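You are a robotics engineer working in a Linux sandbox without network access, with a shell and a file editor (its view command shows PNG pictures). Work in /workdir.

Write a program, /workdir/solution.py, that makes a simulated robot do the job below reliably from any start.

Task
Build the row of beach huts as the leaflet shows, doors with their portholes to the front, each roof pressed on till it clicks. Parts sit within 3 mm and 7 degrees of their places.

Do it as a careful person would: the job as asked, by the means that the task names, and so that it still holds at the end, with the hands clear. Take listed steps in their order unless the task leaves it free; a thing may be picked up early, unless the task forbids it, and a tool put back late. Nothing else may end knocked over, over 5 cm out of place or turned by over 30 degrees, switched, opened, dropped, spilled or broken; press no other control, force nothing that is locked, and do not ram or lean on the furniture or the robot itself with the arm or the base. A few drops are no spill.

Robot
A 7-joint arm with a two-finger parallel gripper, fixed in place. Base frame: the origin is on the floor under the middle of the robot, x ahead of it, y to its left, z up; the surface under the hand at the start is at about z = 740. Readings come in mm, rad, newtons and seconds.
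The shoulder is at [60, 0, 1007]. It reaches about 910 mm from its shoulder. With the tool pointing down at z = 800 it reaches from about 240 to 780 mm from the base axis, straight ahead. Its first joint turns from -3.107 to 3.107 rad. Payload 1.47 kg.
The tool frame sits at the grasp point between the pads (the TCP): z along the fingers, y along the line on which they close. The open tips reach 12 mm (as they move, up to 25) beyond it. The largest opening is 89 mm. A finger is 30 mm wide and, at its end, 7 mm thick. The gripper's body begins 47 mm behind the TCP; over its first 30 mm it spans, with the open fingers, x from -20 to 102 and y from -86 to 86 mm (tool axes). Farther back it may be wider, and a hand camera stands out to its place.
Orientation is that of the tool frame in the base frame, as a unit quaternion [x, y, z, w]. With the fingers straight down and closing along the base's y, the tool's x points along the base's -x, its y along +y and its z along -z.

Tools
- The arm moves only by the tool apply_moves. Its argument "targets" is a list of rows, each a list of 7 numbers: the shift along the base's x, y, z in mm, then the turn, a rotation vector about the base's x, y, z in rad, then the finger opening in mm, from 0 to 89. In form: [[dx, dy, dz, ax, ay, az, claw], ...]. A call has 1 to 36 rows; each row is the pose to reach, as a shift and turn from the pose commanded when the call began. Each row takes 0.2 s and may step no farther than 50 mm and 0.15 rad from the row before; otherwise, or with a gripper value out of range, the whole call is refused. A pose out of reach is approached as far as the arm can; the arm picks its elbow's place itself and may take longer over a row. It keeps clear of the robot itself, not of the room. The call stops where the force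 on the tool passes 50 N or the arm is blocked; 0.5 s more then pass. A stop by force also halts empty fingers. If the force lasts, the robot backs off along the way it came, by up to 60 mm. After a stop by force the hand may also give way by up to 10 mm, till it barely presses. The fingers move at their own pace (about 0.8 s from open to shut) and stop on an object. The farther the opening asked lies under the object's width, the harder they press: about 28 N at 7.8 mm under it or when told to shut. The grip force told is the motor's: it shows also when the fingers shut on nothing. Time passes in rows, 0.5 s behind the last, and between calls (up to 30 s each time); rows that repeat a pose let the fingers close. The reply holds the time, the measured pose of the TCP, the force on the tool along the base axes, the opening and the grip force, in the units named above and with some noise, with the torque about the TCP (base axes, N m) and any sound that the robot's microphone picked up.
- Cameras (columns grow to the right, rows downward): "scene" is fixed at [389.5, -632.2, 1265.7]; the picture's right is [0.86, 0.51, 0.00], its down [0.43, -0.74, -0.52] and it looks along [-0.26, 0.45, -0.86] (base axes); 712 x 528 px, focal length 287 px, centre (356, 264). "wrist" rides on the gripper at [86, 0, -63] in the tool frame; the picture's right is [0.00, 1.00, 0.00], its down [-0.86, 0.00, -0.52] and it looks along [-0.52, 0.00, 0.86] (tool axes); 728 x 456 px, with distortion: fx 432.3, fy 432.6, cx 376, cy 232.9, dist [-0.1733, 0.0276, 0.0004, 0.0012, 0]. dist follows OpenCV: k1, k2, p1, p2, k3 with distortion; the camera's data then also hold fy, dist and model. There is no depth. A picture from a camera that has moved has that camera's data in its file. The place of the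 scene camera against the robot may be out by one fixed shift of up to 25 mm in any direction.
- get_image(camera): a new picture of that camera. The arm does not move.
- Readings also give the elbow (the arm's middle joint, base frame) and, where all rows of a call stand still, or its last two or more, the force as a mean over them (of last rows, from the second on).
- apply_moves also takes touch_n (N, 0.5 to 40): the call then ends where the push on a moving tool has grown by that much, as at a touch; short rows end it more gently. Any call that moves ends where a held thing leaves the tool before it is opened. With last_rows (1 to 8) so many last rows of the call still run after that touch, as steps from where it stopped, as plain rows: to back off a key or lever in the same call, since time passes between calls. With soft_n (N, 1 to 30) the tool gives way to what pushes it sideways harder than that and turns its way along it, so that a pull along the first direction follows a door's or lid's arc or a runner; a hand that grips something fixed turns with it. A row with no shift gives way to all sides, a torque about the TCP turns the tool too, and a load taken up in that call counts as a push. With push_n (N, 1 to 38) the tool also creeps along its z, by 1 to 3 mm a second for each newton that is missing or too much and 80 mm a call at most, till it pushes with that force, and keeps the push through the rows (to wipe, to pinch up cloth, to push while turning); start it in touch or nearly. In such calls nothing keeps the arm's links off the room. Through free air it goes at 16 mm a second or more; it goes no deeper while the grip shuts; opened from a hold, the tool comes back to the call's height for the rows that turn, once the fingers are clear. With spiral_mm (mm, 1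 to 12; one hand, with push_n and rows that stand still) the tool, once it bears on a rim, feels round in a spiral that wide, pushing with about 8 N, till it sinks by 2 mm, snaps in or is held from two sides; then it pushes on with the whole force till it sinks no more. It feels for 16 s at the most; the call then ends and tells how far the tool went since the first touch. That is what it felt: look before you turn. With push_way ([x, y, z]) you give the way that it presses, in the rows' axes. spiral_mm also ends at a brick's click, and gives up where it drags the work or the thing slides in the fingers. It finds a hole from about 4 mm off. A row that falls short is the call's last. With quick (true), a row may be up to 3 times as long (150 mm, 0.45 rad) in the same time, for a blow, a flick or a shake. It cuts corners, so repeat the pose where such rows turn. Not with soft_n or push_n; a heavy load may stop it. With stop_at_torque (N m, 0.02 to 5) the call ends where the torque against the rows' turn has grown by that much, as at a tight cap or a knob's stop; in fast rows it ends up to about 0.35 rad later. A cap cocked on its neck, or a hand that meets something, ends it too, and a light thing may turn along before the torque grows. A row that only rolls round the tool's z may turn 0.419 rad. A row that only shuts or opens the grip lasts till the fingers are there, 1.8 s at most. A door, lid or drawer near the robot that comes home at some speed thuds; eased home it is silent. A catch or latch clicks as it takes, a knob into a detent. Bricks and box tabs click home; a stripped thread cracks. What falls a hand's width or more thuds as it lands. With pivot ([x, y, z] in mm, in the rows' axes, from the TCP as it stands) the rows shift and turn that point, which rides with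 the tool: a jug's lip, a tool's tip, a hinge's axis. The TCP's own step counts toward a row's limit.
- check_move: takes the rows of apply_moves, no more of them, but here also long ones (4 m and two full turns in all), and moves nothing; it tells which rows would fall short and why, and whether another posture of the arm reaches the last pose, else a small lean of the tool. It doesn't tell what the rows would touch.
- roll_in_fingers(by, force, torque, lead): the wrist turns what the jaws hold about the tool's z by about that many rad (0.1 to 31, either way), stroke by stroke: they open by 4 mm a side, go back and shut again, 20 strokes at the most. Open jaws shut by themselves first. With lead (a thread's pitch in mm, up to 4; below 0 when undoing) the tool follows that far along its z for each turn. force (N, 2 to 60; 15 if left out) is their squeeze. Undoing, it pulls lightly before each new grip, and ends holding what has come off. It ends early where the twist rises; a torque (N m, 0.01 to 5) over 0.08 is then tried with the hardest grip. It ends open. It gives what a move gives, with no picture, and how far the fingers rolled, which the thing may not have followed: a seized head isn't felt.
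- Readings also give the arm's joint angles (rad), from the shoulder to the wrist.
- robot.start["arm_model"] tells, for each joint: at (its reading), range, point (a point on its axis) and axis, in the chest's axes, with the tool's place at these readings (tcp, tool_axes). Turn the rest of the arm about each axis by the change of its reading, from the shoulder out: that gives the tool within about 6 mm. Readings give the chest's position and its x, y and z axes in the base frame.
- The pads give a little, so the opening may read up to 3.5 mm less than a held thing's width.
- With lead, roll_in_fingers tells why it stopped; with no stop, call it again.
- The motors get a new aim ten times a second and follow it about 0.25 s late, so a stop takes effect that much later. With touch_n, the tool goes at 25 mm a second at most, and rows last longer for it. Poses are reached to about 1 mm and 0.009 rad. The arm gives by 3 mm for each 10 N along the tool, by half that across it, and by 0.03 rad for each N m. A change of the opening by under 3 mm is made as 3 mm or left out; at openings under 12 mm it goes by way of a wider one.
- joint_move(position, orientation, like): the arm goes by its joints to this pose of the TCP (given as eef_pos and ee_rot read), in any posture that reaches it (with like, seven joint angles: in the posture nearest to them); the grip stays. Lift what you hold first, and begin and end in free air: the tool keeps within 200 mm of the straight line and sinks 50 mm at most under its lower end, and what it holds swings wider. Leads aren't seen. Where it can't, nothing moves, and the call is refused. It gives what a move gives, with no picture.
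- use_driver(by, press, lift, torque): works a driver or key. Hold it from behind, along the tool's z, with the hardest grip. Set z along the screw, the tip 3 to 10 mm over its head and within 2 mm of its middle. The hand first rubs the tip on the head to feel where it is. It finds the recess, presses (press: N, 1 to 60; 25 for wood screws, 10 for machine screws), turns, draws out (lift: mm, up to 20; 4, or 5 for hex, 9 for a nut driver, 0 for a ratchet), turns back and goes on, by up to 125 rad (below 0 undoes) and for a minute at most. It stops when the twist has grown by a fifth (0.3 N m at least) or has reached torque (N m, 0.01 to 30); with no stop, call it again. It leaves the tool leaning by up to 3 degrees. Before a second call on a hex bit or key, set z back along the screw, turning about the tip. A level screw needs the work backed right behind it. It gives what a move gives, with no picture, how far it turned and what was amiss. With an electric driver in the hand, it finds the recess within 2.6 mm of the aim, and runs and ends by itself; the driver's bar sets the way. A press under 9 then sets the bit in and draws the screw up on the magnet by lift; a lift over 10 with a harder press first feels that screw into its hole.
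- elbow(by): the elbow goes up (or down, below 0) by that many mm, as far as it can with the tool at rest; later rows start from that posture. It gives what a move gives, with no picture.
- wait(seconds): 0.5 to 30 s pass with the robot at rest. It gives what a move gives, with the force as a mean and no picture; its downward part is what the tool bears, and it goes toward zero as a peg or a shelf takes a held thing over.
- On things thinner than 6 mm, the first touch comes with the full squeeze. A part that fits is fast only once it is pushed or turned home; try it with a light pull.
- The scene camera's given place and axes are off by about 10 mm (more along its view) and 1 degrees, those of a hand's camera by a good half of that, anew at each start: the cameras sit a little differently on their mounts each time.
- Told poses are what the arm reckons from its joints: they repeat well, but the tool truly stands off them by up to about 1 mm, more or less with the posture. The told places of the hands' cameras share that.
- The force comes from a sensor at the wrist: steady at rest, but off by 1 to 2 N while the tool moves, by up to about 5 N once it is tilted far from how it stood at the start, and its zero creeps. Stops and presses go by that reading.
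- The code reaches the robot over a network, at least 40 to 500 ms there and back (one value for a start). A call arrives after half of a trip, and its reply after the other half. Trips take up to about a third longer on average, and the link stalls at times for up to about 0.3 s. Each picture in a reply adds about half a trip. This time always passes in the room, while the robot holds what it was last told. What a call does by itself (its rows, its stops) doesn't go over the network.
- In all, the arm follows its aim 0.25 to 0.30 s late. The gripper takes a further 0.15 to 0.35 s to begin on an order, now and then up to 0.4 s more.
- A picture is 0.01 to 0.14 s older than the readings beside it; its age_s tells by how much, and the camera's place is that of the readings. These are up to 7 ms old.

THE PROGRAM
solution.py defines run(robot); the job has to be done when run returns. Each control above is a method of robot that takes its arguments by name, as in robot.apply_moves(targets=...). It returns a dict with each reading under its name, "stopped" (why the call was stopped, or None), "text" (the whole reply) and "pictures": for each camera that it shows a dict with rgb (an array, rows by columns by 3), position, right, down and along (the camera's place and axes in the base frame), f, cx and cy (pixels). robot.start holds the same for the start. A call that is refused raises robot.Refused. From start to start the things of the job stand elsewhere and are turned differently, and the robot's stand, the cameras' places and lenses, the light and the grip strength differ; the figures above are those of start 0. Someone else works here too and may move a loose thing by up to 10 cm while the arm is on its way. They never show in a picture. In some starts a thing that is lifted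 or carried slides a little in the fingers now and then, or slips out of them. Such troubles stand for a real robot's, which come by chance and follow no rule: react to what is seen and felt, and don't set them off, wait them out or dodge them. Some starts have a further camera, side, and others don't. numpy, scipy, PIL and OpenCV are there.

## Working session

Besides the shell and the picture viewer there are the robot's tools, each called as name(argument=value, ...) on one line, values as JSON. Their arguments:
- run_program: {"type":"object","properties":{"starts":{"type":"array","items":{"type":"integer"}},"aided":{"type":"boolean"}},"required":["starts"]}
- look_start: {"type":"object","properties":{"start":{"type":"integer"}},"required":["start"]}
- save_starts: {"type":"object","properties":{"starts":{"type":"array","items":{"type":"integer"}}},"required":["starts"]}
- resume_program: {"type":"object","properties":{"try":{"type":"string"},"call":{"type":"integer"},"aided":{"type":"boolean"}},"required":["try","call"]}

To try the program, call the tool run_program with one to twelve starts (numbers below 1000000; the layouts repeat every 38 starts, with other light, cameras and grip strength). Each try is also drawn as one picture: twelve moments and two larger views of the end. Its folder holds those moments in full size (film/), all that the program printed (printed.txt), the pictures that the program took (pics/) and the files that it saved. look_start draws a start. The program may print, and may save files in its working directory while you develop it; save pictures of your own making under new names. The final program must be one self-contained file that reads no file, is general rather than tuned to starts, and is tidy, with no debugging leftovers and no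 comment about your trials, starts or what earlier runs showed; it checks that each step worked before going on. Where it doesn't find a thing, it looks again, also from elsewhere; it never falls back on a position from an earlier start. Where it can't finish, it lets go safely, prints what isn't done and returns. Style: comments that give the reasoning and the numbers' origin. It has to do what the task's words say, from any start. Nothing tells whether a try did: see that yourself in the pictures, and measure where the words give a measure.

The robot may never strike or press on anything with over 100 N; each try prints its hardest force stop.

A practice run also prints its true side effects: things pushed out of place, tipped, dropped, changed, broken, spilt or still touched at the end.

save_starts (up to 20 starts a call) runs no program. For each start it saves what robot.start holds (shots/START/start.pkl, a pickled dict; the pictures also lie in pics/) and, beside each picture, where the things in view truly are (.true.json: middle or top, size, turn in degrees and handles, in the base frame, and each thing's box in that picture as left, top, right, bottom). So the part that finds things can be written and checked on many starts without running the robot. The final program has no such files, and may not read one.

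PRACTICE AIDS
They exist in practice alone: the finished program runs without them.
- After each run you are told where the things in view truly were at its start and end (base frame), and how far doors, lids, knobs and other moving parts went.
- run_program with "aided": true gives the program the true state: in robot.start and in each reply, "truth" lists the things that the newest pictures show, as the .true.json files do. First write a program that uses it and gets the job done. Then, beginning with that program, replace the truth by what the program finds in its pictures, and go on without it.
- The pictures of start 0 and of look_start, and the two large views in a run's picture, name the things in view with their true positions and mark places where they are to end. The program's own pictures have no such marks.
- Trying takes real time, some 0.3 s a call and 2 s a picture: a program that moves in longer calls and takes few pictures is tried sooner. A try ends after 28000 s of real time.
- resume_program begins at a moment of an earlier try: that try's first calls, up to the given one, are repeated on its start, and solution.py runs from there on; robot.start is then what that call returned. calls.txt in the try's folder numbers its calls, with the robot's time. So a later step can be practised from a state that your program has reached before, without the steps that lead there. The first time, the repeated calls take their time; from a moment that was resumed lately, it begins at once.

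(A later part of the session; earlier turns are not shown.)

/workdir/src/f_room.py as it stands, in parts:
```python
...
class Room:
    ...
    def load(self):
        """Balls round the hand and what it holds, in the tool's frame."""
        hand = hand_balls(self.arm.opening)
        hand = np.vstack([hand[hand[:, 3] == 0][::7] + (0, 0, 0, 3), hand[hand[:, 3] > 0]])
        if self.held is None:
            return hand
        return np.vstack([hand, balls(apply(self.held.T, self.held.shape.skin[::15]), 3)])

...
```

```bash
cd /workdir && cat src/c_see.py
```

```text
# ----------------------------------------------------------------------------------------
# Pictures, and fitting models to them
# ----------------------------------------------------------------------------------------


class Body:
    """A thing in the room: its kind, model and pose."""

    def __init__(self, kind, shape, T=np.eye(4), colour=""):
        self.kind, self.shape, self.T, self.colour = kind, shape, T, colour

    def __str__(self):
        return f"{self.colour} {self.kind}".strip()

    def at(self, T):
        return Body(self.kind, self.shape, T, self.colour)

    @property
    def middle(self):
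        return apply(self.T, self.shape.middle)

    def distance(self, points):
        return self.shape.distance(apply(inverse(self.T), points))

    def cast(self, eye, rays):
        """Depth along each ray (inf for a miss) and the paint there (-1 for a miss)."""
        depth, paint = np.full(len(rays), np.inf), np.full(len(rays), -1)
        to = self.middle - eye
        near = (rays @ to) ** 2 > to @ to - self.shape.radius ** 2
        if near.any():
            d, face = self.shape.cast(apply(inverse(self.T), eye), rays[near] @ self.T[:3, :3])
            depth[near], paint[near] = d, np.where(face < 0, -1, self.shape.paint[face])
        return depth, paint


def cast(bodies, eye, rays):
    depth, paint = np.full(len(rays), np.inf), np.full(len(rays), -1)
    for body in bodies:
        d, p = body.cast(eye, rays)
        paint, depth = np.where(d < depth, p, paint), np.minimum(d, depth)
    return depth, paint


def tones(rgb):
    """Colours as (warmth, greenness, lightness) in logarithms, so that light only shifts them."""
    mix = np.array([[1, -0.5, 1 / 3], [0, 1, 1 / 3], [-1, -0.5, 1 / 3]], np.float32)
    return np.log(rgb + np.float32(4)) @ mix


def table_tone(picture):
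    """The tone of the green table top, the picture's white balance; None if little shows."""
    t = tones(cv2.blur(picture["rgb"], (5, 5))[::4, ::4].astype(np.float32)).reshape(-1, 3)
    top = (abs(t[:, 0] - 0.05) < 0.25) & (abs(t[:, 1] - 0.13) < 0.07) & (t[:, 2] > 3.7)
    return np.median(t[top], 0) if top.mean() > 0.05 else None


def misfit(tone, paint):
    """Squared distance of tones from paints, in units of those paints' spread."""
    return (((tone - PAINT_TONE[paint]) / PAINT_SPREAD[paint]) ** 2).sum(-1)


class View:
    """One picture, with where its camera stood."""

    def __init__(self, picture, balance, mount=np.eye(4)):
        axes = np.array([picture["right"], picture["down"], picture["along"]]).T
        self.told = pose(picture["position"], Rotation.from_matrix(axes).as_matrix())
        self.cam = self.told @ mount
        self.focal = np.array([picture["f"], picture.get("fy", picture["f"])])
        self.centre = np.array([picture["cx"], picture["cy"]])
        self.dist = np.array(picture.get("dist", np.zeros(5)), float)
        self.rgb = cv2.GaussianBlur(picture["rgb"].astype(np.float32), (0, 0), 0.7)
        self.size = np.array(self.rgb.shape[1::-1])
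        self.balance = np.array(balance, np.float32)
        self.lens = (*self.focal, *self.centre, *self.dist, *self.size)
        self.blinds = []    # the fingers and what they hold, which hide part of the picture

    @property
    def eye(self):
        return self.cam[:3, 3]

    def project(self, points):
        c = (points - self.eye) @ self.cam[:3, :3]
        xy = np.clip(c[..., :2] / np.maximum(c[..., 2:], 1e-3), -3, 3)
        return self._distort(xy) * self.focal + self.centre

    def _distort(self, xy):
        k1, k2, p1, p2, k3 = self.dist
        x, y = xy[..., 0], xy[..., 1]
        r = x * x + y * y
        skew = np.stack([2 * p1 * x * y + p2 * (r + 2 * x * x),
                         p1 * (r + 2 * y * y) + 2 * p2 * x * y], -1)
        return xy * (1 + r * (k1 + r * (k2 + r * k3)))[..., None] + skew

    def rays(self, pixels):
        aim = (np.asarray(pixels, float) - self.centre) / self.focal
        xy = aim.copy()
        for _ in range(12):
            xy += aim - self._distort(xy)
        return unit(np.concatenate([xy, np.ones_like(xy[..., :1])], -1) @ self.cam[:3, :3].T)

    def within(self, pixels, margin=0):
        return ((pixels >= margin) & (pixels <= self.size - 1 - margin)).all(-1)

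    def read(self, pixels):
        """Colours at a two-dimensional array of pixels."""
        return cv2.remap(self.rgb, pixels.astype(np.float32), None, cv2.INTER_LINEAR,
                         borderMode=cv2.BORDER_REPLICATE)

    def tone(self, rgb):
        return tones(rgb) - self.balance


class Outline:
    """The edges of a body that a view should show, and the picture's edges near each."""

    def __init__(self, view, body, others, reach):
        point, along, paints = self._expected(view, body, others)
        pixel = view.project(point)
        keep = view.within(pixel, 4)
        self.point, along, self.paints, self.pixel = (
            a[keep] for a in (point, along, paints, pixel))
        self.count = len(self.point)
        if not self.count:
            self.slope, self.offset, self.strength = np.zeros((0, 3)), *np.zeros((2, 0, 2 * reach + 1))
            return
        # moves[:, i] is how the pixel moves for 1 mm along axis i.
        moves = (view.project(self.point[:, None] + 0.1 * np.eye(3)) - self.pixel[:, None]) * 10
        across = np.cross(self.point - view.eye, along)
        tangent = unit(np.einsum("ni,nij->nj", along, moves))
        normal = tangent[:, ::-1] * (1, -1)
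        normal *= np.sign(np.einsum("ni,nij,nj->n", across, moves, normal))[:, None]
        self.normal = normal
        self.slope = np.einsum("nij,nj->ni", moves, normal)
        self._find_edges(view, normal, tangent, reach)

    @staticmethod
    def _expected(view, body, others):
        shape, eye = body.shape, apply(inverse(body.T), view.eye)
        point, along, n1, n2 = shape.edges.transpose(1, 0, 2)
        front1, front2 = (((point - eye) * n).sum(1) < 0 for n in (n1, n2))
        keep = (front1 != front2) | (front1 & ((n1 * n2).sum(1) < 0.85))
        point, along = point[keep], along[keep]
        # A ray past either side of an edge tells whether it shows, and what lies beside it.
        across, far = 0.1 * unit(np.cross(point - eye, along)), norm(point - eye)
        (da, fa), (db, fb) = (shape.cast(eye, unit(point + s * across - eye)) for s in (-1, 1))
        paints = np.stack([np.where(f < 0, -1, shape.paint[f]) for f in (fa, fb)], 1)
        shows = (np.maximum(da, db) > far - 0.6) & (np.minimum(da, db) > far - 3)
        shows &= np.minimum(da, db) < far + 3
        real = (paints[:, 0] != paints[:, 1]) | (np.maximum(da, db) > far + 3)
        real |= (shape.planes[fa, :3] * shape.planes[fb, :3]).sum(1) < 0.85
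        keep = shows & real
        point, along = apply(body.T, point[keep]), along[keep] @ body.T[:3, :3].T
        hidden = cast(list(others) + view.blinds, view.eye, unit(point - view.eye))[0]
        clear = hidden > far[keep] - 1
        return point[clear], along[clear], paints[keep][clear]

    def _find_edges(self, view, normal, tangent, reach):
        steps = np.arange(-reach - 3, reach + 4)[None, :, None]
        line = self.pixel[:, None] + steps * normal[:, None]
        rgb = sum(view.read(line + k * tangent[:, None]) for k in (-1.2, 0, 1.2)) / 3
        change = norm(rgb[:, 2:] - rgb[:, :-2])
        before, here, after = change[:, 1:-3], change[:, 2:-2], change[:, 3:-1]
        peak = (here >= before) & (here > after)
        bend = np.minimum(before - 2 * here + after, -1e-6)
        self.offset = steps[:, 3:-3, 0] + np.clip(0.5 * (before - after) / bend, -0.5, 0.5)
        contrast = here / (rgb[:, 3:-3].mean(2) + 25)
        strength = peak * contrast ** 2 / (contrast ** 2 + 0.1 ** 2)
        # An edge counts for more where the colours beside it are the expected ones.
        tone = view.tone(rgb)
        for side, beside in enumerate((tone[:, :-6], tone[:, 6:])):
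            own, other = self.paints[:, side, None], self.paints[:, 1 - side, None]
            like = 1 / (1 + (misfit(beside, np.where(own < 0, other, own)) / 12) ** 2)
            strength *= np.where(own < 0, 1 - 0.5 * like, 0.15 + 0.85 * like)
        self.strength = strength

    def motion(self, about):
        """Pixels that each edge moves for a shift (mm) and for a turn (rad) about a point."""
        return np.hstack([self.slope, np.cross(self.point - about, self.slope)])


def align(outlines, motion, stiffness, lag, reach):
    """The step in the unknowns that lays the outlines on the pictures' edges.

    motion tells how each edge moves with the unknowns; stiffness and lag draw them towards
    their expected values. Each round pairs edges anew, within a narrower window.
    """
    offset = np.vstack([o.offset for o in outlines])
    strength = np.vstack([o.strength for o in outlines])
    step, rows = np.zeros(len(lag)), np.arange(len(offset))
    for window in np.geomspace(reach / 2, max(0.7, reach / 6), 6):
        like = strength * np.exp(-0.5 * ((offset - (motion @ step)[:, None]) / window) ** 2)
        best = like.argmax(1)
        weight = like[rows, best] / max(1.0, window)
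        firmness = motion.T @ (motion * weight[:, None]) + stiffness
        step = np.linalg.solve(firmness, motion.T @ (weight * offset[rows, best]) + stiffness @ lag)
    return step, like[rows, best], firmness


def nudged(body, step):
    return shifted(turned(body.T, step[3:], body.middle), step[:3])


def refine(body, views, others=(), spread=(5, 5, 5, 0.2, 0.2, 0.2), reaches=(8, 4, 3), axes=np.eye(3)):
    """Moves a body onto its edges in the views; returns the share of its edges that are met.

    spread is how far (mm, rad; along and about the axes) the pose may be from the given one.
    """
    first, frame = body.at(body.T), np.kron(np.eye(2), axes)
    stiffness = frame @ np.diag(np.array(spread, float) ** -2) @ frame.T
    for reach in reaches:
        outlines = [Outline(view, body, others, reach) for view in views]
        if sum(o.count for o in outlines) < 10:
            return 0.0
        lag = np.r_[first.middle - body.middle, turn_between(body.T, first.T)]
        motion = np.vstack([o.motion(body.middle) for o in outlines])
        step, met, body.firmness = align(outlines, motion, stiffness, lag, reach)
        body.T = nudged(body, step)
    return met.mean()
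```

```bash
cd /workdir && cat src/d_find.py
```

```text
# ----------------------------------------------------------------------------------------
# Finding things by their colours
# ----------------------------------------------------------------------------------------


class Evidence:
    """Per pixel of a view, at half size: the log odds of a paint against what is known to be there."""

    lenses = {}    # every pixel's ray in the camera's frame, worked out once for each lens

    def __init__(self, view, known=()):
        self.view, self.tone = view, view.tone(view.rgb[::2, ::2])
        shape = self.tone.shape[:2]
        if view.lens not in self.lenses:
            pixels = 2 * np.indices(shape)[::-1].reshape(2, -1).T
            self.lenses[view.lens] = (view.rays(pixels) @ view.cam[:3, :3]).astype(np.float32)
        self.rays = self.lenses[view.lens] @ view.cam[:3, :3].T.astype(np.float32)
        self.depth, self.paint = np.full(shape, np.inf, np.float32), np.full(shape, PAINTS.index("table"))
        self.explain(*view.blinds)
        self.clear = cv2.erode(np.isinf(self.depth).astype(np.uint8), np.ones((5, 5)),
                               borderValue=0, borderType=cv2.BORDER_CONSTANT)
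        self.explain(*known)
        self.informed, self.densities = bool(known), {}
        if known:
            self._even_light()
        self.anything = sum(self._density(PAINTS.index(p)) * share for p, share in GROUND.items())
        self.most = 3.0    # a pixel's greatest say

    def _even_light(self):
        """Takes out glare and broad shadows, as they show on the bare table and felt nearby."""
        stray = self.tone - PAINT_TONE[self.paint]
        bare = np.isin(self.paint, (PAINTS.index("table"), PAINTS.index("felt")))
        bare &= (abs(stray[..., :2]) < (0.2, 0.045)).all(2)
        weight = bare.astype(np.float32)
        for _ in range(3):
            sums = cv2.blur(cv2.blur(np.dstack([stray * weight[..., None], weight]), (55, 55)), (55, 55))
            light = sums[..., :3] / (sums[..., 3:] + 0.01)
            # Small shadows and grey parts are darker than the bare ground, white parts much lighter.
            weight = bare * np.exp(-((stray - light)[..., 2] / 0.3 - 0.5) ** 2)
        self.tone = self.tone - light

    def _density(self, paint):
        # Heavy tails and a floor, since glare and coloured shadows stray far.
        if paint not in self.densities:
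            self.densities[paint] = (1 + misfit(self.tone, paint) / 8) ** -5.5 / PAINT_SPREAD[paint].prod() + 0.3
        return self.densities[paint]

    def explain(self, *bodies):
        """Takes these bodies into what is known."""
        depth, paint = (a.reshape(self.depth.shape) for a in cast(bodies, self.view.eye, self.rays))
        self.paint, self.depth = np.where(depth < self.depth, paint, self.paint), np.minimum(depth, self.depth)
        self.odds, self.ground = {}, None

    def of(self, paint):
        if self.ground is None:
            self.ground = self.anything
            if self.informed:
                # A known paint may show a pixel beside its place.
                known = [cv2.dilate((self.paint == p).astype(np.uint8), np.ones((3, 3))) * self._density(p)
                         for p in np.unique(self.paint)]
                self.ground = 0.3 * self.anything + np.max(known, 0)
        if paint not in self.odds:
            self.odds[paint] = np.clip(np.log(self._density(paint) / self.ground), -3, self.most) * self.clear
        return self.odds[paint]

    def pixels(self, points):
        return (self.view.project(points) / 2).astype(np.float32)

    def score(self, body, shifts, grain):
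        """For each shift of the body: the log odds summed over the mm2 that it shows, and that area."""
        view = self.view
        corners = view.project(apply(body.T, body.shape.all))
        gap = grain * view.focal[0] / norm(body.middle - view.eye)
        low, high = np.maximum(corners.min(0), -50), np.minimum(corners.max(0), view.size + 50)
        if (high - low).min() < gap:
            return np.zeros((2, len(shifts)))
        pixels = np.mgrid[low[0]:high[0]:gap, low[1]:high[1]:gap].reshape(2, -1).T + gap / 2
        depth, paint = body.cast(view.eye, view.rays(pixels))
        pixels, depth, paint = (a[paint >= 0] for a in (pixels, depth, paint))
        # A small shift only slides the body's picture along.
        slide = view.project(body.middle + shifts) - view.project(body.middle)
        at = [np.clip((pixels[:, i] + slide[:, i, None]) / 2 + 0.5, 0, view.size[i] // 2 - 1).astype(int)
              for i in (1, 0)]
        at = at[0] * self.depth.shape[1] + at[1]
        further = shifts @ unit(body.middle - view.eye)
        shows = (self.depth.take(at) > depth + further[:, None] - 6) & (self.clear.take(at) > 0)
        odds = sum((self.of(p).take(at[:, paint == p]) * shows[:, paint == p]).sum(1) for p in np.unique(paint))
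        return np.array([odds + np.zeros(len(shifts)), shows.sum(1)]) * grain ** 2


def seen_from_above(evidence, paint, pixels):
    """The log odds of a paint on a grid of points, summed over the views, and how many show each."""
    return (sum(cv2.remap(e.of(paint), p, None, cv2.INTER_LINEAR) for e, p in zip(evidence, pixels)),
            sum(cv2.remap(e.clear, p, None, cv2.INTER_NEAREST) for e, p in zip(evidence, pixels)))


def grid(half, cell):
    xs, ys = (np.arange(-round(h / cell), round(h / cell) + 1) * float(cell) for h in half)
    return box(xs, ys, [0]).reshape(len(xs), -1, 3)


def locate_flat(model, evidence, centre, reach, cell, yaws):
    """Where a flat thing lies on the table, roughly: its plan is slid over the views' colours."""
    shape, rim = model.shape, 30    # mm of green table all round tell it from the wooden floor
    ground, spots = grid((reach, reach), cell) + centre, grid((shape.radius + rim,) * 2, cell)
    _, face = shape.cast(1e4 * EZ, unit(spots.reshape(-1, 3) - 1e4 * EZ))
    plan = np.where(face < 0, -1, shape.paint[face]).reshape(spots.shape[:2])
    near = cv2.dilate((plan >= 0).astype(np.uint8), np.ones((2 * round(rim / cell) + 1,) * 2)) > 0
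    plan[near & (plan < 0)] = PAINTS.index("table")
    odds, pixels = {}, [e.pixels(ground) for e in evidence]
    for paint in np.unique(plan[plan >= 0]):
        total, count = seen_from_above(evidence, paint, pixels)
        odds[paint] = total / np.maximum(count, 1)
    best = (-np.inf, None)
    for yaw in yaws:
        spin = cv2.getRotationMatrix2D(((len(plan) - 1) / 2,) * 2, yaw / DEG, 1)
        score = sum(cv2.filter2D(o, -1, cv2.warpAffine((plan == p).astype(np.float32), spin, plan.shape),
                                 borderType=cv2.BORDER_CONSTANT) for p, o in odds.items())
        if score.max() > best[0]:
            best = score.max(), pose(ground.reshape(-1, 3)[score.argmax()], yaw * EZ)
    return model.at(best[1]), best[0] / (plan >= 0).sum()


def judge(body, evidence, met):
    """Notes on a body how well it explains the views; its merit weighs colours and edges together."""
    odds, area = sum(e.score(body, np.zeros((1, 3)), body.shape.radius / 16)[:, 0] for e in evidence)
    body.likeness, body.met = odds / max(area, 1), met
    body.merit = max(odds, 0) * met / len(evidence)
    return body


def convincing(body):
    # A part in its true pose has about half of its edges met; a wrong guess has under a fifth.
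    return body.likeness > -0.3 and body.met > 0.27


def settle(body, evidence, others, slack=5):
    """Fits a body at rest to the views; it is let lean only where that fits clearly better."""
    views, level_body = [e.view for e in evidence], body.at(body.T)
    met = refine(level_body, views, others, (slack, slack, 3, 0.002, 0.002, 0.3), (8, 5, 3))
    leaning = body.at(level_body.T)
    lean_met = refine(leaning, views, others, (3, 3, 3, 0.3, 0.3, 0.2), (8, 5, 3, 3))
    if lean_met > 1.08 * met and (leaning.T[:3, :3] @ level_body.T[2, :3])[2] < math.cos(2.5 * DEG):
        return judge(leaning, evidence, lean_met)
    return judge(level_body, evidence, met)


def sweep(model, turns, near, evidence, floors, span):
    """For each turn of a model, the place near a point where its colours fit best; the best first."""
    shape, steps = model.shape, np.linspace(-span, span, 11)
    shifts, tried = box(steps, steps, np.array(floors) - floors[0]), []
    for R in turns:
        at = np.r_[near[:2] - (R @ shape.middle)[:2], floors[0] - (shape.all @ R[2]).min()]
        body = model.at(pose(at, R))
        score = sum(e.score(body, shifts, shape.radius / 11)[0] for e in evidence)
        tried.append((score.max(), body.at(shifted(body.T, shifts[score.argmax()]))))
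    return [body for _, body in sorted(tried, key=lambda t: -t[0])]


def locate_sheet(evidence, near, yaw):
    """The easel's pose. Walls are white too, so the green table before the sheet is matched with it."""
    model = Body("leaflet", Shape(sheet_solids() + [("table", box(both(260), (-50, 0), (0, 0.05)))], 20), near)
    for span, fan in ((150, 30), (50, 12), (20, 5)):
        turns = [pose(turn=(yaw + a * DEG) * EZ)[:3, :3] for a in np.linspace(-fan, fan, 7)]
        model = sweep(model, turns, model.middle, evidence, [near[2, 3]], span)[0]
        yaw = heading(model.T[:3, 0])
    return model.T


def rest_turns(kind, leans):
    """A part's rotations in each of these leans, at every 15 degrees about the vertical."""
    turns = []
    for lean in leans:
        folds = KINDS[kind].folds if lean == UPRIGHT else 1
        yaws = np.linspace(0, 360 / folds, 24 // folds, endpoint=False)
        turns += [(pose(turn=yaw * DEG * EZ) @ pose(turn=np.array(lean) * DEG))[:3, :3] for yaw in yaws]
    return turns


class Stock:
    """Finds parts in a patch of the table, one after the other, from views of it."""

    CELL = 3

    def __init__(self, views, known, patch, half, table):
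        self.known, self.table, self.barren = list(known), table, []
        self.evidence = [Evidence(view, known) for view in views]
        self.ground = apply(patch, grid(half, self.CELL)) * (1, 1, 0)
        self.layers = [[e.pixels(self.ground + (table + z) * EZ) for e in self.evidence]
                       for z in (8, 17, 26, 37, 50)]
        self.top = self._table_top()
        for e in self.evidence:
            # Beyond the table's edge any colour may show, so it proves nothing there.
            floor = e.view.eye + e.rays * (table - e.view.eye[2]) / np.minimum(e.rays[:, 2:], -0.01)
            cells = (apply(inverse(patch), floor)[:, 1::-1] + half[::-1]) / self.CELL
            inside = cv2.remap(self.top, cells.reshape(*e.depth.shape, 2).astype(np.float32), None,
                               cv2.INTER_NEAREST)
            e.most, e.odds = np.where(inside, np.float32(3), np.float32(0)), {}

    def _table_top(self):
        """The cells within the outline of the green top and the things on it."""
        pixels = [e.pixels(self.ground + self.table * EZ) for e in self.evidence]
        green = [((misfit(e.tone, PAINTS.index("table")) < 12) & (e.clear > 0)).astype(np.float32) for e in self.evidence]
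        votes = sum(cv2.remap(g, p, None, cv2.INTER_NEAREST) for g, p in zip(green, pixels))
        shown = seen_from_above(self.evidence, 0, pixels)[1]
        top = cv2.erode((votes > 0.5 * shown).astype(np.uint8), np.ones((5, 5)))
        for body in self.known:
            top |= body.distance(self.ground.reshape(-1, 3) + (self.table + 4) * EZ).reshape(top.shape) < -3
        if top.any():
            cv2.fillConvexPoly(top, cv2.convexHull(cv2.findNonZero(top)), 1)
        return top

    def spots(self, paint, width, count):
        """The places where most views agree on a patch of that paint."""
        votes = []
        for pixels in self.layers:
            total, shown = seen_from_above(self.evidence, PAINTS.index(paint), pixels)
            votes.append(cv2.GaussianBlur(np.maximum(total, 0) / np.maximum(shown, 3), (0, 0), width / 3 / self.CELL))
        votes, spots = np.max(votes, 0) * cv2.dilate(self.top, np.ones((9, 9))), []
        for _ in range(count):
            if votes.max() < 0.08:
                break
            spots.append(self.ground.reshape(-1, 3)[votes.argmax()] + (self.table + 25) * EZ)
            votes[norm((self.ground - spots[-1])[..., :2]) < 10 + 0.7 * width] = 0
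        return spots

    def facing(self, point, count=4):
        """The views that show a point best."""
        def badness(e):
            pixel = e.pixels(point)
            if not e.view.within(2 * pixel, 12) or not e.clear[int(pixel[1]), int(pixel[0])]:
                return np.inf
            far = norm(point - e.view.eye)
            return far + 150 * (e.depth[int(pixel[1]), int(pixel[0])] < far - 10)
        return [e for e in sorted(self.evidence, key=badness)[:count] if badness(e) < np.inf]

    def at(self, model, spot, leans):
        evidence = self.facing(spot)
        if len(evidence) < 2:
            return None
        others = [b for b in self.known if norm(b.middle - spot) < 120 + b.shape.radius]
        tries = sweep(model, rest_turns(model.kind, leans), spot, evidence,
                      self.table + np.array([0, 9, 20]), 6 + 0.3 * model.shape.radius)
        return max((settle(body, evidence, others) for body in tries[:4]), key=lambda b: b.merit)

    def find(self, model, leans):
        """The part, posed, at the first likely spot where it fits; None if there is none."""
        paint, width = KINDS[model.kind].key
        for spot in self.spots(paint or model.colour, width, 8):
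            if any(shape is model.shape and norm(spot - other) < 5 for shape, other in self.barren):
                continue
            body = self.at(model, spot, leans)
            if body and convincing(body):
                self.take(body)
                return body
            self.barren.append((model.shape, spot))
        return None

    def take(self, body):
        self.known.append(body)
        for e in self.evidence:
            e.explain(body)
```

```bash
cd /workdir && cat src/e_arm.py src/f_room.py src/g_survey.py
```

```text
# ----------------------------------------------------------------------------------------
# The arm: its joints, the room that it takes up, and its moves
# ----------------------------------------------------------------------------------------

# The wrist camera's nominal place on the tool, from the robot's description.
CAMERA = pose((86.3, 0, -63.3), Rotation.from_matrix(
    np.array([[0, 1, 0], [-0.856, 0, -0.517], [-0.517, 0, 0.856]]).T).as_matrix())
OPEN = 89.0

# A finger: its tip at the origin, the pad's face in the plane y = 0.
FINGER = Shape([("black", box(both(15), (0, 7), (-40, 0))),
                ("black", box(both(8), (0, 13.6), (-40, -8.3)))], 3.0)


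def tip_reach(opening):
    """How far the finger tips stand beyond the TCP: the fingers swing on a parallel linkage."""
    return float(np.interp(opening, (14, 25, 40, 55, 70, 89), (25.2, 25.0, 24.1, 22.0, 18.9, 12.1)))


def finger_poses(opening):
    return [pose(turn=a * EZ) @ pose((0, opening / 2, tip_reach(opening))) for a in (0, math.pi)]


def balls(centres, radius):
    return np.c_[centres, np.full(len(centres), radius)]


def filled(xs, ys, zs, radius):
    """Balls that fill a block."""
    spans = [np.linspace(a + 0.65 * radius, b - 0.65 * radius, math.ceil((b - a) / radius) - 1)
             for a, b in (xs, ys, zs)]
    return balls(box(*spans), radius)


def moved(T, solid):
    return np.c_[apply(T, solid[:, :3]), solid[:, 3]]


HAND_BODY = np.vstack([
    filled(both(21), both(51), (-100, -47), 12), filled(both(32), both(51), (-160, -90), 18),
    filled((-54, -25), both(16), (-113, -80), 10), filled((73, 108), both(14), (-100, -55), 10),
    filled((30, 108), both(16), (-165, -95), 14), balls(np.linspace(-165 * EZ, -280 * EZ, 7), 43)])


def hand_balls(opening):
    """The hand as rows of (x, y, z, radius) in the tool frame."""
    tip, elbow = tip_reach(opening), 48 + 0.36 * opening
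    link = np.linspace((0, opening / 2 + 6, tip - 44), (0, elbow, tip - 64), 7)
    link = np.vstack([link, np.linspace(link[-1], (0, 45, -85), 5)])
    fingers = [balls(apply(T, FINGER.skin), 0) for T in finger_poses(opening)]
    return np.vstack([*fingers, balls(link, 10), balls(link * (1, -1, 1), 10), HAND_BODY])


def pointing_down(yaw):
    """Tool axes with the fingers straight down and the camera looking towards yaw."""
    return np.array([-level(yaw), level(yaw + math.pi / 2), -EZ]).T


class Kinematics:
    """The joints as robot.start tells them."""

    def __init__(self, start):
        model = start["arm_model"]
        chest = pose(start["chest position"], np.array(start["chest axes"]).T)
        self.zero = np.array(model["at"])
        self.low, self.high = np.array(model["range"]).T
        self.points = apply(chest, model["point"])
        self.axes = unit(np.array(model["axis"]) @ chest[:3, :3].T)
        self.tool = chest @ pose(model["tcp"], Rotation.from_matrix(np.array(model["tool_axes"]).T).as_matrix())
        self.shoulder = self.points[0]

    def forward(self, q):
        """For rows of joint angles: the tool's poses, and each joint's point and axis."""
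        T, points, axes = np.tile(np.eye(4), (len(q), 1, 1)), [], []
        for point, axis, angle in zip(self.points, self.axes, (q - self.zero).T[..., None, None]):
            points.append(T[:, :3, :3] @ point + T[:, :3, 3])
            axes.append(T[:, :3, :3] @ axis)
            K = np.cross(np.eye(3), axis)
            T[:, :3, :3] = T[:, :3, :3] @ (np.eye(3) + np.sin(angle) * K + (1 - np.cos(angle)) * (K @ K))
            T[:, :3, 3] = points[-1] - T[:, :3, :3] @ point
        return T @ self.tool, np.stack(points, 1), np.stack(axes, 1)

    def solve(self, T, q):
        """Takes rows of joint angles to the pose T, with the third joint (the elbow's swivel) kept.

        Returns them with their least distance from a joint limit, below 0 where T isn't reached.
        """
        q, free = np.array(q, float), [0, 1, 3, 4, 5, 6]
        for _ in range(22):
            tool, points, axes = self.forward(q)
            miss = np.c_[(T[:3, 3] - tool[:, :3, 3]) / 300, Rotation.from_matrix(
                T[:3, :3] @ tool[:, :3, :3].transpose(0, 2, 1)).as_rotvec()]
            if norm(miss).max() < 1e-4:
                break
            J = np.concatenate([np.cross(axes, tool[:, None, :3, 3] - points) / 300, axes], 2)[:, free]
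            step = np.linalg.solve(J @ J.transpose(0, 2, 1) + 1e-3 * np.eye(6), J @ miss[..., None])[..., 0]
            q[:, free] += step / np.maximum(1, abs(step).max(1) / 0.6)[:, None]
            q[:, 3] = np.clip(q[:, 3], 0.2, 2.85)    # neither folded flat nor stretched straight
        q = (q + math.pi) % (2 * math.pi) - math.pi
        return q, np.where(norm(miss) < 2e-3, np.minimum(q - self.low, self.high - q).min(1), -1)

    def postures(self, T):
        """Joint angles that reach T with room to spare, as (cost, angles), the plainest first."""
        wrist = apply(T, -247 * EZ) - self.shoulder
        if norm(wrist) > 725:
            return []
        swivels = (0, 0.3, -0.3, 0.6, -0.6, 0.9, -0.9)
        wrists = [(0, 1.3)] + [(0, -0.8), (1.5, 1.2), (-1.5, 1.2)] * int(T[2, 2] > -0.8)
        q, margin = self.solve(T, [(heading(wrist) - 0.6 * s, 0.3, s, 1.3, roll, bend, 0)
                                   for s in swivels for roll, bend in wrists])
        cost = abs(q[:, 2]) + 0.2 * abs(q[:, 4]) + 6 * np.maximum(0, 0.35 - margin)
        return [(cost[i], q[i]) for i in cost.argsort() if margin[i] > 0.1]

    def forearm(self, q):
        """Balls round the links from the elbow to the wrist."""
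        points = self.forward(q[None])[1][0]
        return balls(np.vstack([np.linspace(points[3], points[5], 9),
                                np.linspace(points[5], points[6], 4)]), 58)


class Arm:
    """The robot's controls, with the newest readings kept."""

    def __init__(self, robot):
        self.robot, self.kinematics = robot, Kinematics(robot.start)
        self.claw = OPEN
        self.mount = np.eye(4)    # from the wrist camera's told place to its true one
        self._note(robot.start)

    def _note(self, reply):
        self.T = pose(reply["eef_pos"], Rotation.from_quat(reply["ee_rot"]).as_matrix())
        self.joints = np.array(reply["joint angles"])
        self.opening, self.force = reply["gripper_width"], np.array(reply["force"])
        self.reply = reply
        return reply

    def rows(self, steps, **options):
        """Runs rows of (shift, turn); tells why the call was stopped, or None."""
        targets = [[*map(float, step), float(self.claw)] for step in steps]
        return self._note(self.robot.apply_moves(targets=targets, **options))["stopped"]

    def line(self, T, pace=35.0, **options):
        """Goes straight to T, by pace mm a row; tells why it was stopped, or None."""
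        while True:
            step = np.r_[T[:3, 3] - self.T[:3, 3], turn_between(self.T, T)]
            count = math.ceil(max(norm(step[:3]) / pace, norm(step[3:]) / 0.13, 1))
            stopped = self.rows([step * (i + 1) / count for i in range(min(count, 36))], **options)
            if stopped or count <= 36:
                return stopped

    def shift(self, by, pace=35.0, **options):
        return self.line(shifted(self.T, by), pace, **options)

    def jump(self, T, q):
        """Goes to T by the joints; tells whether it got there."""
        try:
            self._note(self.robot.joint_move(
                position=T[:3, 3].tolist(), like=q.tolist(),
                orientation=Rotation.from_matrix(T[:3, :3]).as_quat().tolist()))
        except self.robot.Refused:
            return False
        return norm(self.T[:3, 3] - T[:3, 3]) < 5

    def grip(self, claw):
        self.claw = float(np.clip(claw, 0, OPEN))
        self.rows(np.zeros((2, 6)))

    def picture(self):
        return self.robot.get_image(camera="wrist")["pictures"]["wrist"]


# ----------------------------------------------------------------------------------------
# The room: what stands where, and getting about in it
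# ----------------------------------------------------------------------------------------


def clearance(solids, bodies, cap=12.0):
    """The least gap between bodies and each set of balls in solids, told up to cap."""
    flat = solids.reshape(-1, 4)
    gap = np.full(len(flat), cap)
    low, high = (flat[:, :3] - flat[:, 3:]).min(0) - cap, (flat[:, :3] + flat[:, 3:]).max(0) + cap
    for body in bodies:
        corners = apply(body.T, body.shape.all)
        a, b = corners.min(0), corners.max(0)
        if (a < high).all() and (b > low).all():
            near = np.flatnonzero((abs(flat[:, :3] - (a + b) / 2) - (b - a) / 2).max(1) < flat[:, 3] + cap)
            gap[near] = np.minimum(gap[near], body.distance(flat[near, :3]) - flat[near, 3])
    return gap.reshape(solids.shape[:-1]).min(-1)


class Room:
    """The things as they were last seen, and the arm among them."""

    def __init__(self, robot):
        self.arm = Arm(robot)
        self.table = 740.0    # its height as the task tells it, until it has been felt
        self.balance = None
        self.beach = self.leaflet = None
        self.trays, self.loose, self.built = [], [], []
        self.held = None      # a Body, posed in the tool's frame

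    @property
    def furniture(self):
        return [b for b in (self.beach, self.leaflet, *self.trays) if b]

    @property
    def bodies(self):
        return self.furniture + self.built + self.loose

    def view(self):
        """A new picture from the wrist camera."""
        arm = self.arm
        picture = arm.picture()
        if self.balance is None:
            self.balance = table_tone(picture)
        view = View(picture, self.balance, arm.mount)
        view.tool = view.told @ inverse(CAMERA)
        view.blinds = [Body("finger", FINGER, view.tool @ T) for T in finger_poses(arm.opening)]
        return view

    def load(self):
        """Balls round the hand and what it holds, in the tool's frame."""
        hand = hand_balls(self.arm.opening)
        hand = np.vstack([hand[hand[:, 3] == 0][::7] + (0, 0, 0, 3), hand[hand[:, 3] > 0]])
        if self.held is None:
            return hand
        return np.vstack([hand, balls(apply(self.held.T, self.held.shape.skin[::15]), 3)])

    def room_at(self, poses, load, joints=(), cap=30.0):
        """The least gap between anything and the load at these poses, or the arm at these joints."""
        solid = np.vstack([moved(T, load) for T in poses] + [self.arm.kinematics.forearm(q) for q in joints])
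        return min(clearance(solid, self.bodies, cap), (solid[:, 2] - solid[:, 3]).min() - self.table)

    def travel(self, T, q):
        """Takes the tool to T, a pose in free air, in the posture q; tells whether it got there."""
        arm, load = self.arm, self.load()
        step = np.r_[T[:3, 3] - arm.T[:3, 3], turn_between(arm.T, T)]
        if abs(q - arm.joints).max() < 1.1 and abs(q[2] - arm.joints[2]) < 0.45:
            way = [shifted(turned(arm.T, s * step[3:], arm.T[:3, 3]), s * step[:3])
                   for s in np.linspace(0, 1, 3 + int(norm(step[:3]) / 25))]
            ends = min(self.room_at([end], load) for end in (arm.T, T))
            if self.room_at(way, load) > min(20, ends - 1):
                return not arm.line(T)
        # joint_move may sink by 50 mm, so it is begun and ended that far over the things.
        ceiling = 50 + max(apply(b.T, b.shape.all)[:, 2].max() for b in self.bodies if b is not self.leaflet)

        def raised(P):
            solid = moved(P, load)
            return shifted(P, max(0, ceiling - (solid[:, 2] - solid[:, 3]).min()) * EZ)

        if raised(arm.T)[2, 3] > arm.T[2, 3] + 3 and arm.line(raised(arm.T)):
            return False
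        for stops in self._routes(raised(T), q, load):
            if all(arm.jump(*stop) for stop in stops):
                return not arm.line(T)
        return False

    def _routes(self, T, q, load):
        """Lists of (pose, joints) that lead to T clear of the leaflet, the most direct first."""
        kinematics = self.arm.kinematics

        def stop(P, like, radius=np.inf):
            out = (P[:3, 3] - kinematics.shoulder) * (1, 1, 0)
            for back in max(0, norm(out) - radius) + np.array([0, 20, 50]):
                Q = shifted(P, -back * unit(out))
                joints, margin = kinematics.solve(Q, [like])
                if margin[0] > 0.02:
                    break
            return Q, joints[0]

        end = stop(T, q)
        for radius, first, last in ((0, 0, 0), (450, 1, 0), (450, 0, 1), (450, 1, 1), (330, 1, 1)):
            stops = [stop(self.arm.T, self.arm.joints, radius)] * first + [stop(T, q, radius)] * last + [end]
            joints = [self.arm.joints] + [s[1] for s in stops]
            way = np.vstack([np.linspace(a, b, 14)[1:] for a, b in zip(joints, joints[1:])])
            ends = min(self.room_at([P], load, [j]) for P, j in (end, (self.arm.T, self.arm.joints)))
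            if self.room_at(kinematics.forward(way)[0], load, way[::3]) > min(25, ends - 5):
                yield stops

    def look_at(self, point, yaw, distance, lean=0.0):
        """A view of a point towards about that yaw, or None; the tool leans out where reach is short."""
        load, options = self.load(), []
        across = np.cross(unit((point - self.arm.kinematics.shoulder) * (1, 1, 0)), EZ)
        for turn, tilt in itertools.product((0, 15, -15, 30, -30, 50, -50), (0, 12, 24, 36, -12)):
            R = pose(turn=tilt * DEG * across) @ pose(turn=pointing_down(yaw + turn * DEG)) @ pose(turn=-lean * EY)
            options.append((abs(turn) / 30 + abs(tilt) / 15, (R @ CAMERA)[:3, :3]))
        found = []
        for cost, R in sorted(options, key=lambda o: o[0]):
            if found and cost > min(f[0] for f in found):
                break
            for back in range(0, 100, 20):
                T = pose(point - (distance + back) * R[:, 2], R) @ inverse(CAMERA)
                if self.room_at([T], load) > 20:
                    found += [(cost + back / 50 + c, T, q) for c, q in self.arm.kinematics.postures(T)[:1]
                              if self.room_at([], load, [q]) > 20]
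                    break
        for _, T, q in sorted(found, key=lambda f: f[0])[:2]:
            if self.travel(T, q):
                return self.view()
        return None


# ----------------------------------------------------------------------------------------
# Taking stock
# ----------------------------------------------------------------------------------------


def calibrate(views, beach):
    """Fits the camera's place on the hand and the beach's pose to views from all round it.

    The beach's height has been felt and it lies level. Each view may stray by 0.3 mm, since
    the arm's reckoning does. Returns the mount and the share of edges met in each view.
    """
    count = len(views)
    spread = np.r_[20, 20, 0.1, 0.002, 0.002, 0.2, [8] * 3, [0.02] * 3, ([0.3] * 3 + [0.001] * 3) * count]
    total = np.zeros(len(spread))
    for reach in (30, 20, 12, 6, 3, 3):
        outlines, motion = [Outline(view, beach, [], reach) for view in views], []
        for i, (view, outline) in enumerate(zip(views, outlines)):
            own = -outline.motion(view.eye) @ np.kron(np.eye(2), view.cam[:3, :3])
            motion.append(np.hstack([outline.motion(beach.middle), own, np.kron(np.eye(count)[i], own)]))
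        step, met, _ = align(outlines, np.vstack(motion), np.diag(spread ** -2.0), -total, reach)
        total += step
        beach.T, mount = nudged(beach, step[:6]), pose(total[6:9], total[9:12])
        for view, stray in zip(views, total[12:].reshape(-1, 6)):
            view.cam = view.told @ mount @ pose(stray[:3], stray[3:])
    return mount, np.array([m.mean() for m in np.split(met, np.cumsum([o.count for o in outlines])[:-1])])


def read_leaflet(view, sheet):
    """The colours of the huts and of the doors from left to right, or None where they aren't plain.

    Steps 2 and 3 draw them in a falling row each. The eight spots are slid over the sheet till all
    are strongly coloured, which also sets the sheet's own pose right.
    """
    spots = [(round(first + 20.2 * i), round(207.5 - 2.2 * i)) for first in (-77.6, 21.5) for i in range(4)]
    x, z = np.mgrid[-160:165, 175:235]
    tone = view.tone(view.read(view.project(apply(sheet.T @ SHEET, np.dstack([x, 0 * x, z])))))
    hues = unit(PAINT_TONE[[PAINTS.index(c) for c in COLOURS], :2] * (1, 2))
    strength = cv2.blur((tone[..., :2] - np.median(tone[..., :2], (0, 1))) * (1, 2) @ hues.T, (9, 9))
    under = np.array([strength[u + 80:u + 241, v - 195:v - 154] for u, v in spots])
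    orders = np.array(list(itertools.permutations(range(4))))
    fits = [row[np.arange(4), :, :, orders].min(1) for row in (under[:4], under[4:])]
    worst = np.minimum(fits[0].max(0), fits[1].max(0))
    u, v = np.unravel_index(worst.argmax(), worst.shape)
    if worst[u, v] < 0.35:
        return None
    sheet.T = sheet.T @ pose((u - 80, 0, 0))
    return [[COLOURS[c] for c in orders[fit[:, u, v].argmax()]] for fit in fits], worst[u, v], u - 80, v - 20
```

```bash
cd /workdir && cat dev/collect.py dev/sv.py dev/tools.py; cat /tmp/f.py; cat dev/mk.sh
```

```text
import pickle
def run(robot):
    room=Room(robot); arm=room.arm; log=[]
    M=Body('beach',Shape(beach_solids(),4),np.eye(4))
    found=[]
    for n in ('scene','wrist'):
        p=robot.start['pictures'][n]; bal=table_tone(p)
        if n=='wrist': room.balance=bal
        found.append(locate_flat(M,[Evidence(View(p,bal))],np.array([300,0,760.]),900,10,np.arange(36)*10*DEG))
    room.beach=max(found,key=lambda f:f[1])[0]; B=room.beach.T; yaw=heading(B[:3,1])
    LS=Shape(leaflet_solids(),8)
    room.leaflet=Body('leaflet',Shape([('white',box(both(320),(0,2),(0,300)))],20),B@pose((0,120,-14),-30*DEG*EX))
    op=arm.picture
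    def picture():
        r=robot.get_image(camera='wrist'); p=r['pictures']['wrist']
        log.append(dict(tag=tag,pic={**p,'rgb':cv2.imencode('.png',p['rgb'])[1]},truth=r.get('truth'),last={k:v for k,v in arm.reply.items() if k not in('pictures','truth')})); return p
    arm.picture=picture
    def look(t,p,a,d,lean=0):
        nonlocal tag; tag=t
        v=room.look_at(apply(B,p),yaw+a*DEG,d,lean*DEG); v is None and print('no view',t,p,a); return v
    tag=''
    v=look('first',(0,90,40),20,400,15)
    L=Body('leaflet',LS,np.eye(4)); near=apply(B,(0,260,0)); e=[Evidence(v)]
    for span,yaws in ((100,(-15,0,15)),(30,(-15,-8,0,8,15))):
        L,sc,met=search(L,[(B@pose(turn=a*DEG*EZ)@pose(turn=-30*DEG*EX))[:3,:3] for a in yaws],near,e,[],[746],span,2); near=L.middle
    room.leaflet=L
    look('leaflet',apply(inverse(B)@L.T,(0,0,170)),-15,270,25)
    v=look('beach',(0,-10,0),-25,230)
    room.beach,sc=locate_flat(M,[Evidence(v)],B[:3,3],110,4,heading(B[:3,0])+np.arange(-24,25,3)*DEG); B=room.beach.T; yaw=heading(B[:3,1])
    refine(room.beach,[v],spread=(5,5,3,.01,.01,.05),reaches=(16,8,4)); B=room.beach.T
    arm.grip(14)
    T=pose(apply(B,(80,-30,0))*(1,1,0)+(760+tip_reach(14)+12)*EZ,pointing_down(yaw-90*DEG))
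    room.travel(shifted(T,50*EZ),arm.kinematics.postures(T)[0][1]); arm.line(T)
    st=arm.shift(-24*EZ,0.7,touch_n=3); z=arm.T[2,3]-tip_reach(arm.opening); touch=dict(z=z,op=arm.opening,force=arm.force,st=st)
    arm.claw=OPEN; arm.shift(60*EZ)
    for x,a in ((-60,-50),(-60,-110),(0,180),(60,110),(60,40)): look('beach',(x,-10,0),a,200)
    for a in (30,150,-90): look('right',(350,30,-10),a,330)
    for a in (-150,-30,90): look('right',(350,-160,-10),a,330)
    for x,a in ((60,90),(0,180),(-60,-90)): look('front',(x,-190,-10),a,350)
    for a in (-45,-135,135,45): look('left',(-340,-110,-10),a,360)
    log[0]['touch']=touch; log[0]['B']=B; log[0]['L']=L.T; print('touch',z)
    pickle.dump(log,open('log.pkl','wb'))
exec(open('/workdir/dev/cal.py').read())
import glob,time
RUNS={int(r.split('start')[1]):r.split('/')[-1] for r in sorted(glob.glob('/workdir/runs/01[01]_*'))}
BEACH=Body('beach',Shape(beach_solids(),4),np.eye(4))
def survey(s,fresh=False):
    L=readlog(RUNS[s]); bal=np.median([t for t in (table_tone(e['pic']) for e in L[2:]) if t is not None],0); V=[]
    for e in L:
        v=View(e['pic'],bal); v.tag=e['tag']; v.tool=v.told@inverse(CAMERA); v.opening=e['last']['gripper_width']
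        v.blinds=[Body('finger',FINGER,v.tool@T) for T in finger_poses(v.opening)]; V.append(v)
    truth={}
    for e in L[4:]:
        for t in e['truth']: truth[t['name'],tuple(t['centre'])]=t
    f=f'/workdir/runs/{RUNS[s]}/cal.pkl'
    if fresh or not os.path.exists(f):
        vs=V[3:8]; B,sc=locate_flat(BEACH,[Evidence(v) for v in vs],L[0]['B'][:3,3]*(1,1,0)+(0,0,760),110,4,heading(L[0]['B'][:3,0])+np.arange(-24,25,3)*DEG)
        m,met=calibrate(vs,B); pickle.dump((m,met,B.T,[v.cam for v in vs]),open(f,'wb'))
    m,met,BT,cams=pickle.load(open(f,'rb'))
    for v in V: v.cam=v.told@m
    for v,c in zip(V[3:8],cams): v.cam=c
    return V,BEACH.at(BT),list(truth.values()),m,met,L[0]['L']
TRAYS=[Body('tray',Shape(tray_solids()+rack_solids(),5)),Body('tray',Shape(tray_solids(),5))]
LEAF=Body('leaflet',Shape(easel_solids(),20)); SH=Body('leaflet',Shape(sheet_solids(),6))
KIT=kit()
def furn(V,B,L):
    sh=SH.at(locate_sheet([Evidence(V[0])],pose(apply(B.T,(0,190,-20)),B.T[:3,:3]),heading(B.T[:3,0]))); T0=sh.T
    refine(sh,V[:2]+V[3:8],spread=(15,15,4,.02,.02,.1),reaches=(30,16,8,4,3)); sh.rd=read_leaflet(V[1],sh); sh.met=refine(sh,V[:2]+V[3:8],spread=(15,15,4,.02,.02,.1),reaches=(30,16,8,4,3))
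    out=[B,LEAF.at(sh.T)]; out[1].met=sh.met; out[1].T0=T0; out[1].rd=sh.rd
    for M,tag,c in zip(TRAYS,('right','left'),((320,-50,-12),(-340,-100,-12))):
        vs=[v for v in V if v.tag==tag]
        b,sc=locate_flat(M,[Evidence(v) for v in vs],apply(B.T,c),140,4,heading(B.T[:3,0])+np.arange(-30,31,3)*DEG)
        refine(b,vs,spread=(5,5,.1,.0005,.0005,.05),reaches=(24,12,6,3)); out.append(b)
    return out
TN={'hut':'beach hut','door':'hut door','roof':'roof','finial':'finial','parasol':'parasol','buoy':'lifebuoy','boat':'boat','gull':'gull'}
def cmp(b,T):
    c=[t for t in T if TN[b.kind] in t['name'] and b.colour in t['name']]
    if not c: return None
    t=min(c,key=lambda t:norm(b.middle-t['centre']))
    return b.middle-t['centre'],(heading(b.T[:3,0])/DEG-t['yaw']+180)%360-180,math.acos(min(1,b.T[2,2]))/DEG,t['tilt']
def found(s):
    out=[]
    for i,(k,c,T) in enumerate(pickle.load(open(f'/workdir/runs/{RUNS[s]}/found.pkl','rb'))):
        out.append(([BEACH,LEAF]+TRAYS)[i].at(T) if i<4 else [m for m in KIT if m.kind==k and m.colour==c][0].at(T))
    return out
import pickle,sys,os
exec(''.join(open(f'/workdir/src/{f}').read() for f in sorted(os.listdir('/workdir/src')) if f.endswith('.py') and f[0] in 'abcdefgh'))
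np.set_printoptions(precision=2,suppress=True,linewidth=200)
def draw(view,bodies,others=(),box_=None,sc=3,gain=200.,dots=True):
    if box_ is None:
        px=np.vstack([view.project(apply(b.T,b.shape.all)) for b in bodies]); lo=np.maximum(px.min(0)-10,0).astype(int); hi=np.minimum(px.max(0)+10,view.size).astype(int)
    else: lo,hi=np.array(box_[:2]),np.array(box_[2:])
    if (hi-lo).min()<5: return np.zeros((10,10,3),np.uint8)
    if sc>20: sc=sc/(hi-lo).max()
    im=view.rgb[lo[1]:hi[1],lo[0]:hi[0],::-1]; im=cv2.resize(im,None,fx=sc,fy=sc,interpolation=cv2.INTER_CUBIC); im=np.ascontiguousarray((255*np.clip(im/gain,0,1)**0.7).astype(np.uint8))
    for b in bodies:
        o=Outline(view,b,[x for x in list(others)+list(bodies) if x is not b],3)
        if not o.count: continue
        ok=(o.strength*np.exp(-.5*(o.offset/.7)**2)).max(1)
        for p,k in zip((o.pixel-lo+.5)*sc-.5,ok):
            cv2.circle(im,tuple(np.round(p*8).astype(int).tolist()),8 if sc>1.6 else 4,(255,255,0) if k>.15 else (255,0,255),-1,cv2.LINE_AA,3)
    return im
def sheet(ims,cols,out='v/a.png'):
    h=max(i.shape[0] for i in ims); w=max(i.shape[1] for i in ims)
    ims=[cv2.copyMakeBorder(i,0,h-i.shape[0],0,w-i.shape[1],0) for i in ims]
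    while len(ims)%cols: ims.append(ims[0]*0)
    cv2.imwrite(out,np.vstack([np.hstack(ims[i:i+cols]) for i in range(0,len(ims),cols)]))
def toolpose(r): return pose(r['eef_pos'],Rotation.from_quat(r['ee_rot']).as_matrix())
def readlog(run):
    L=pickle.load(open(f'/workdir/runs/{run}/log.pkl','rb'))
    for e in L: e['pic']['rgb']=cv2.imdecode(e['pic']['rgb'],1)
    return L
exec(open('/workdir/dev/sv.py').read())
for s in (map(int,sys.argv[1:]) if sys.argv[1:] else RUNS):
    V,B,T,m,met,L=survey(s); F=furn(V,B,L); t0=time.time()
    S=Stock(V[8:],F,B.T@pose((0,-80,0)),(580,290),740); o=''; lo={}
    for M in KIT:
        b=S.find(M,KINDS[M.kind].rests)
        if not b: o+=f'\n   {M} NONE'; continue
        r=cmp(b,T); lo[M.kind]=np.minimum(lo.get(M.kind,9),(b.likeness,b.met))
        if r is not None and norm(r[0])>40 and sum(TN[M.kind] in t['name'] for t in T)<4 and M.kind in('roof','finial'): r=None
        f=KINDS[M.kind].folds
        if r is not None and (norm(r[0])>2.5 or abs(r[2]-r[3])>3 or (f<=2 and abs((r[1]+180/f)%(360/f)-180/f)>2.5)): o+=f'\n   {b} [{b.likeness:.2f} {b.met:.2f}] {r[0].round(1)} {r[1]:.0f} {r[2]:.0f}/{r[3]}'
    print(s,f'{time.time()-t0:.0f}s',' '.join(f'{k} {v[0]:.1f}/{v[1]:.2f}' for k,v in lo.items()),o,flush=True)
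    pickle.dump([(b.kind,b.colour,b.T) for b in S.known],open(f'runs/{RUNS[s]}/found.pkl','wb'))
#!/bin/bash
# usage: mk.sh [extra file appended]
cd /workdir; cat src/[a-z]_*.py $1 > solution.py; python3 -m py_compile solution.py && wc -l solution.py
```

View /workdir/start0/pics/000_scene.png

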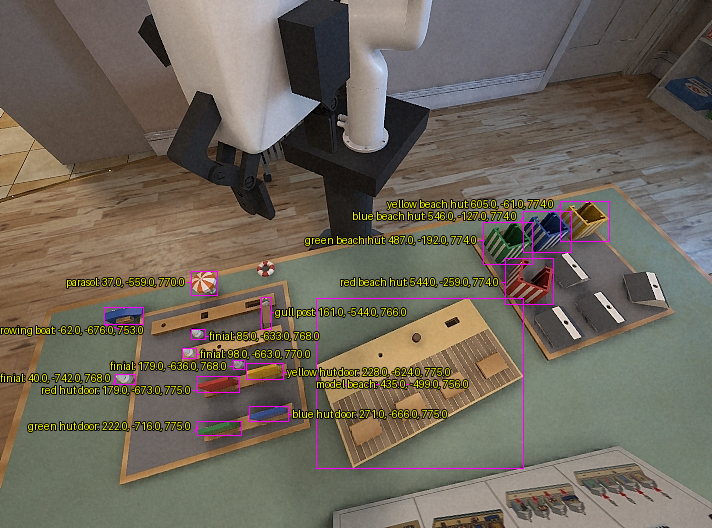

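```bash
cd /workdir; python3 -c "
import json
for t in json.load(open('shots/0/pics/000_scene.true.json')) if True else []: print(t)
" 2>&1 | cut -c1-220 | head -30; ls shots/0 shots/0/pics
```

```text
time_s
things
shots/0:
pics
start.pkl

shots/0/pics:
000_scene.json
000_scene.png
000_scene.true.json
000_wrist.json
000_wrist.png
000_wrist.true.json
```

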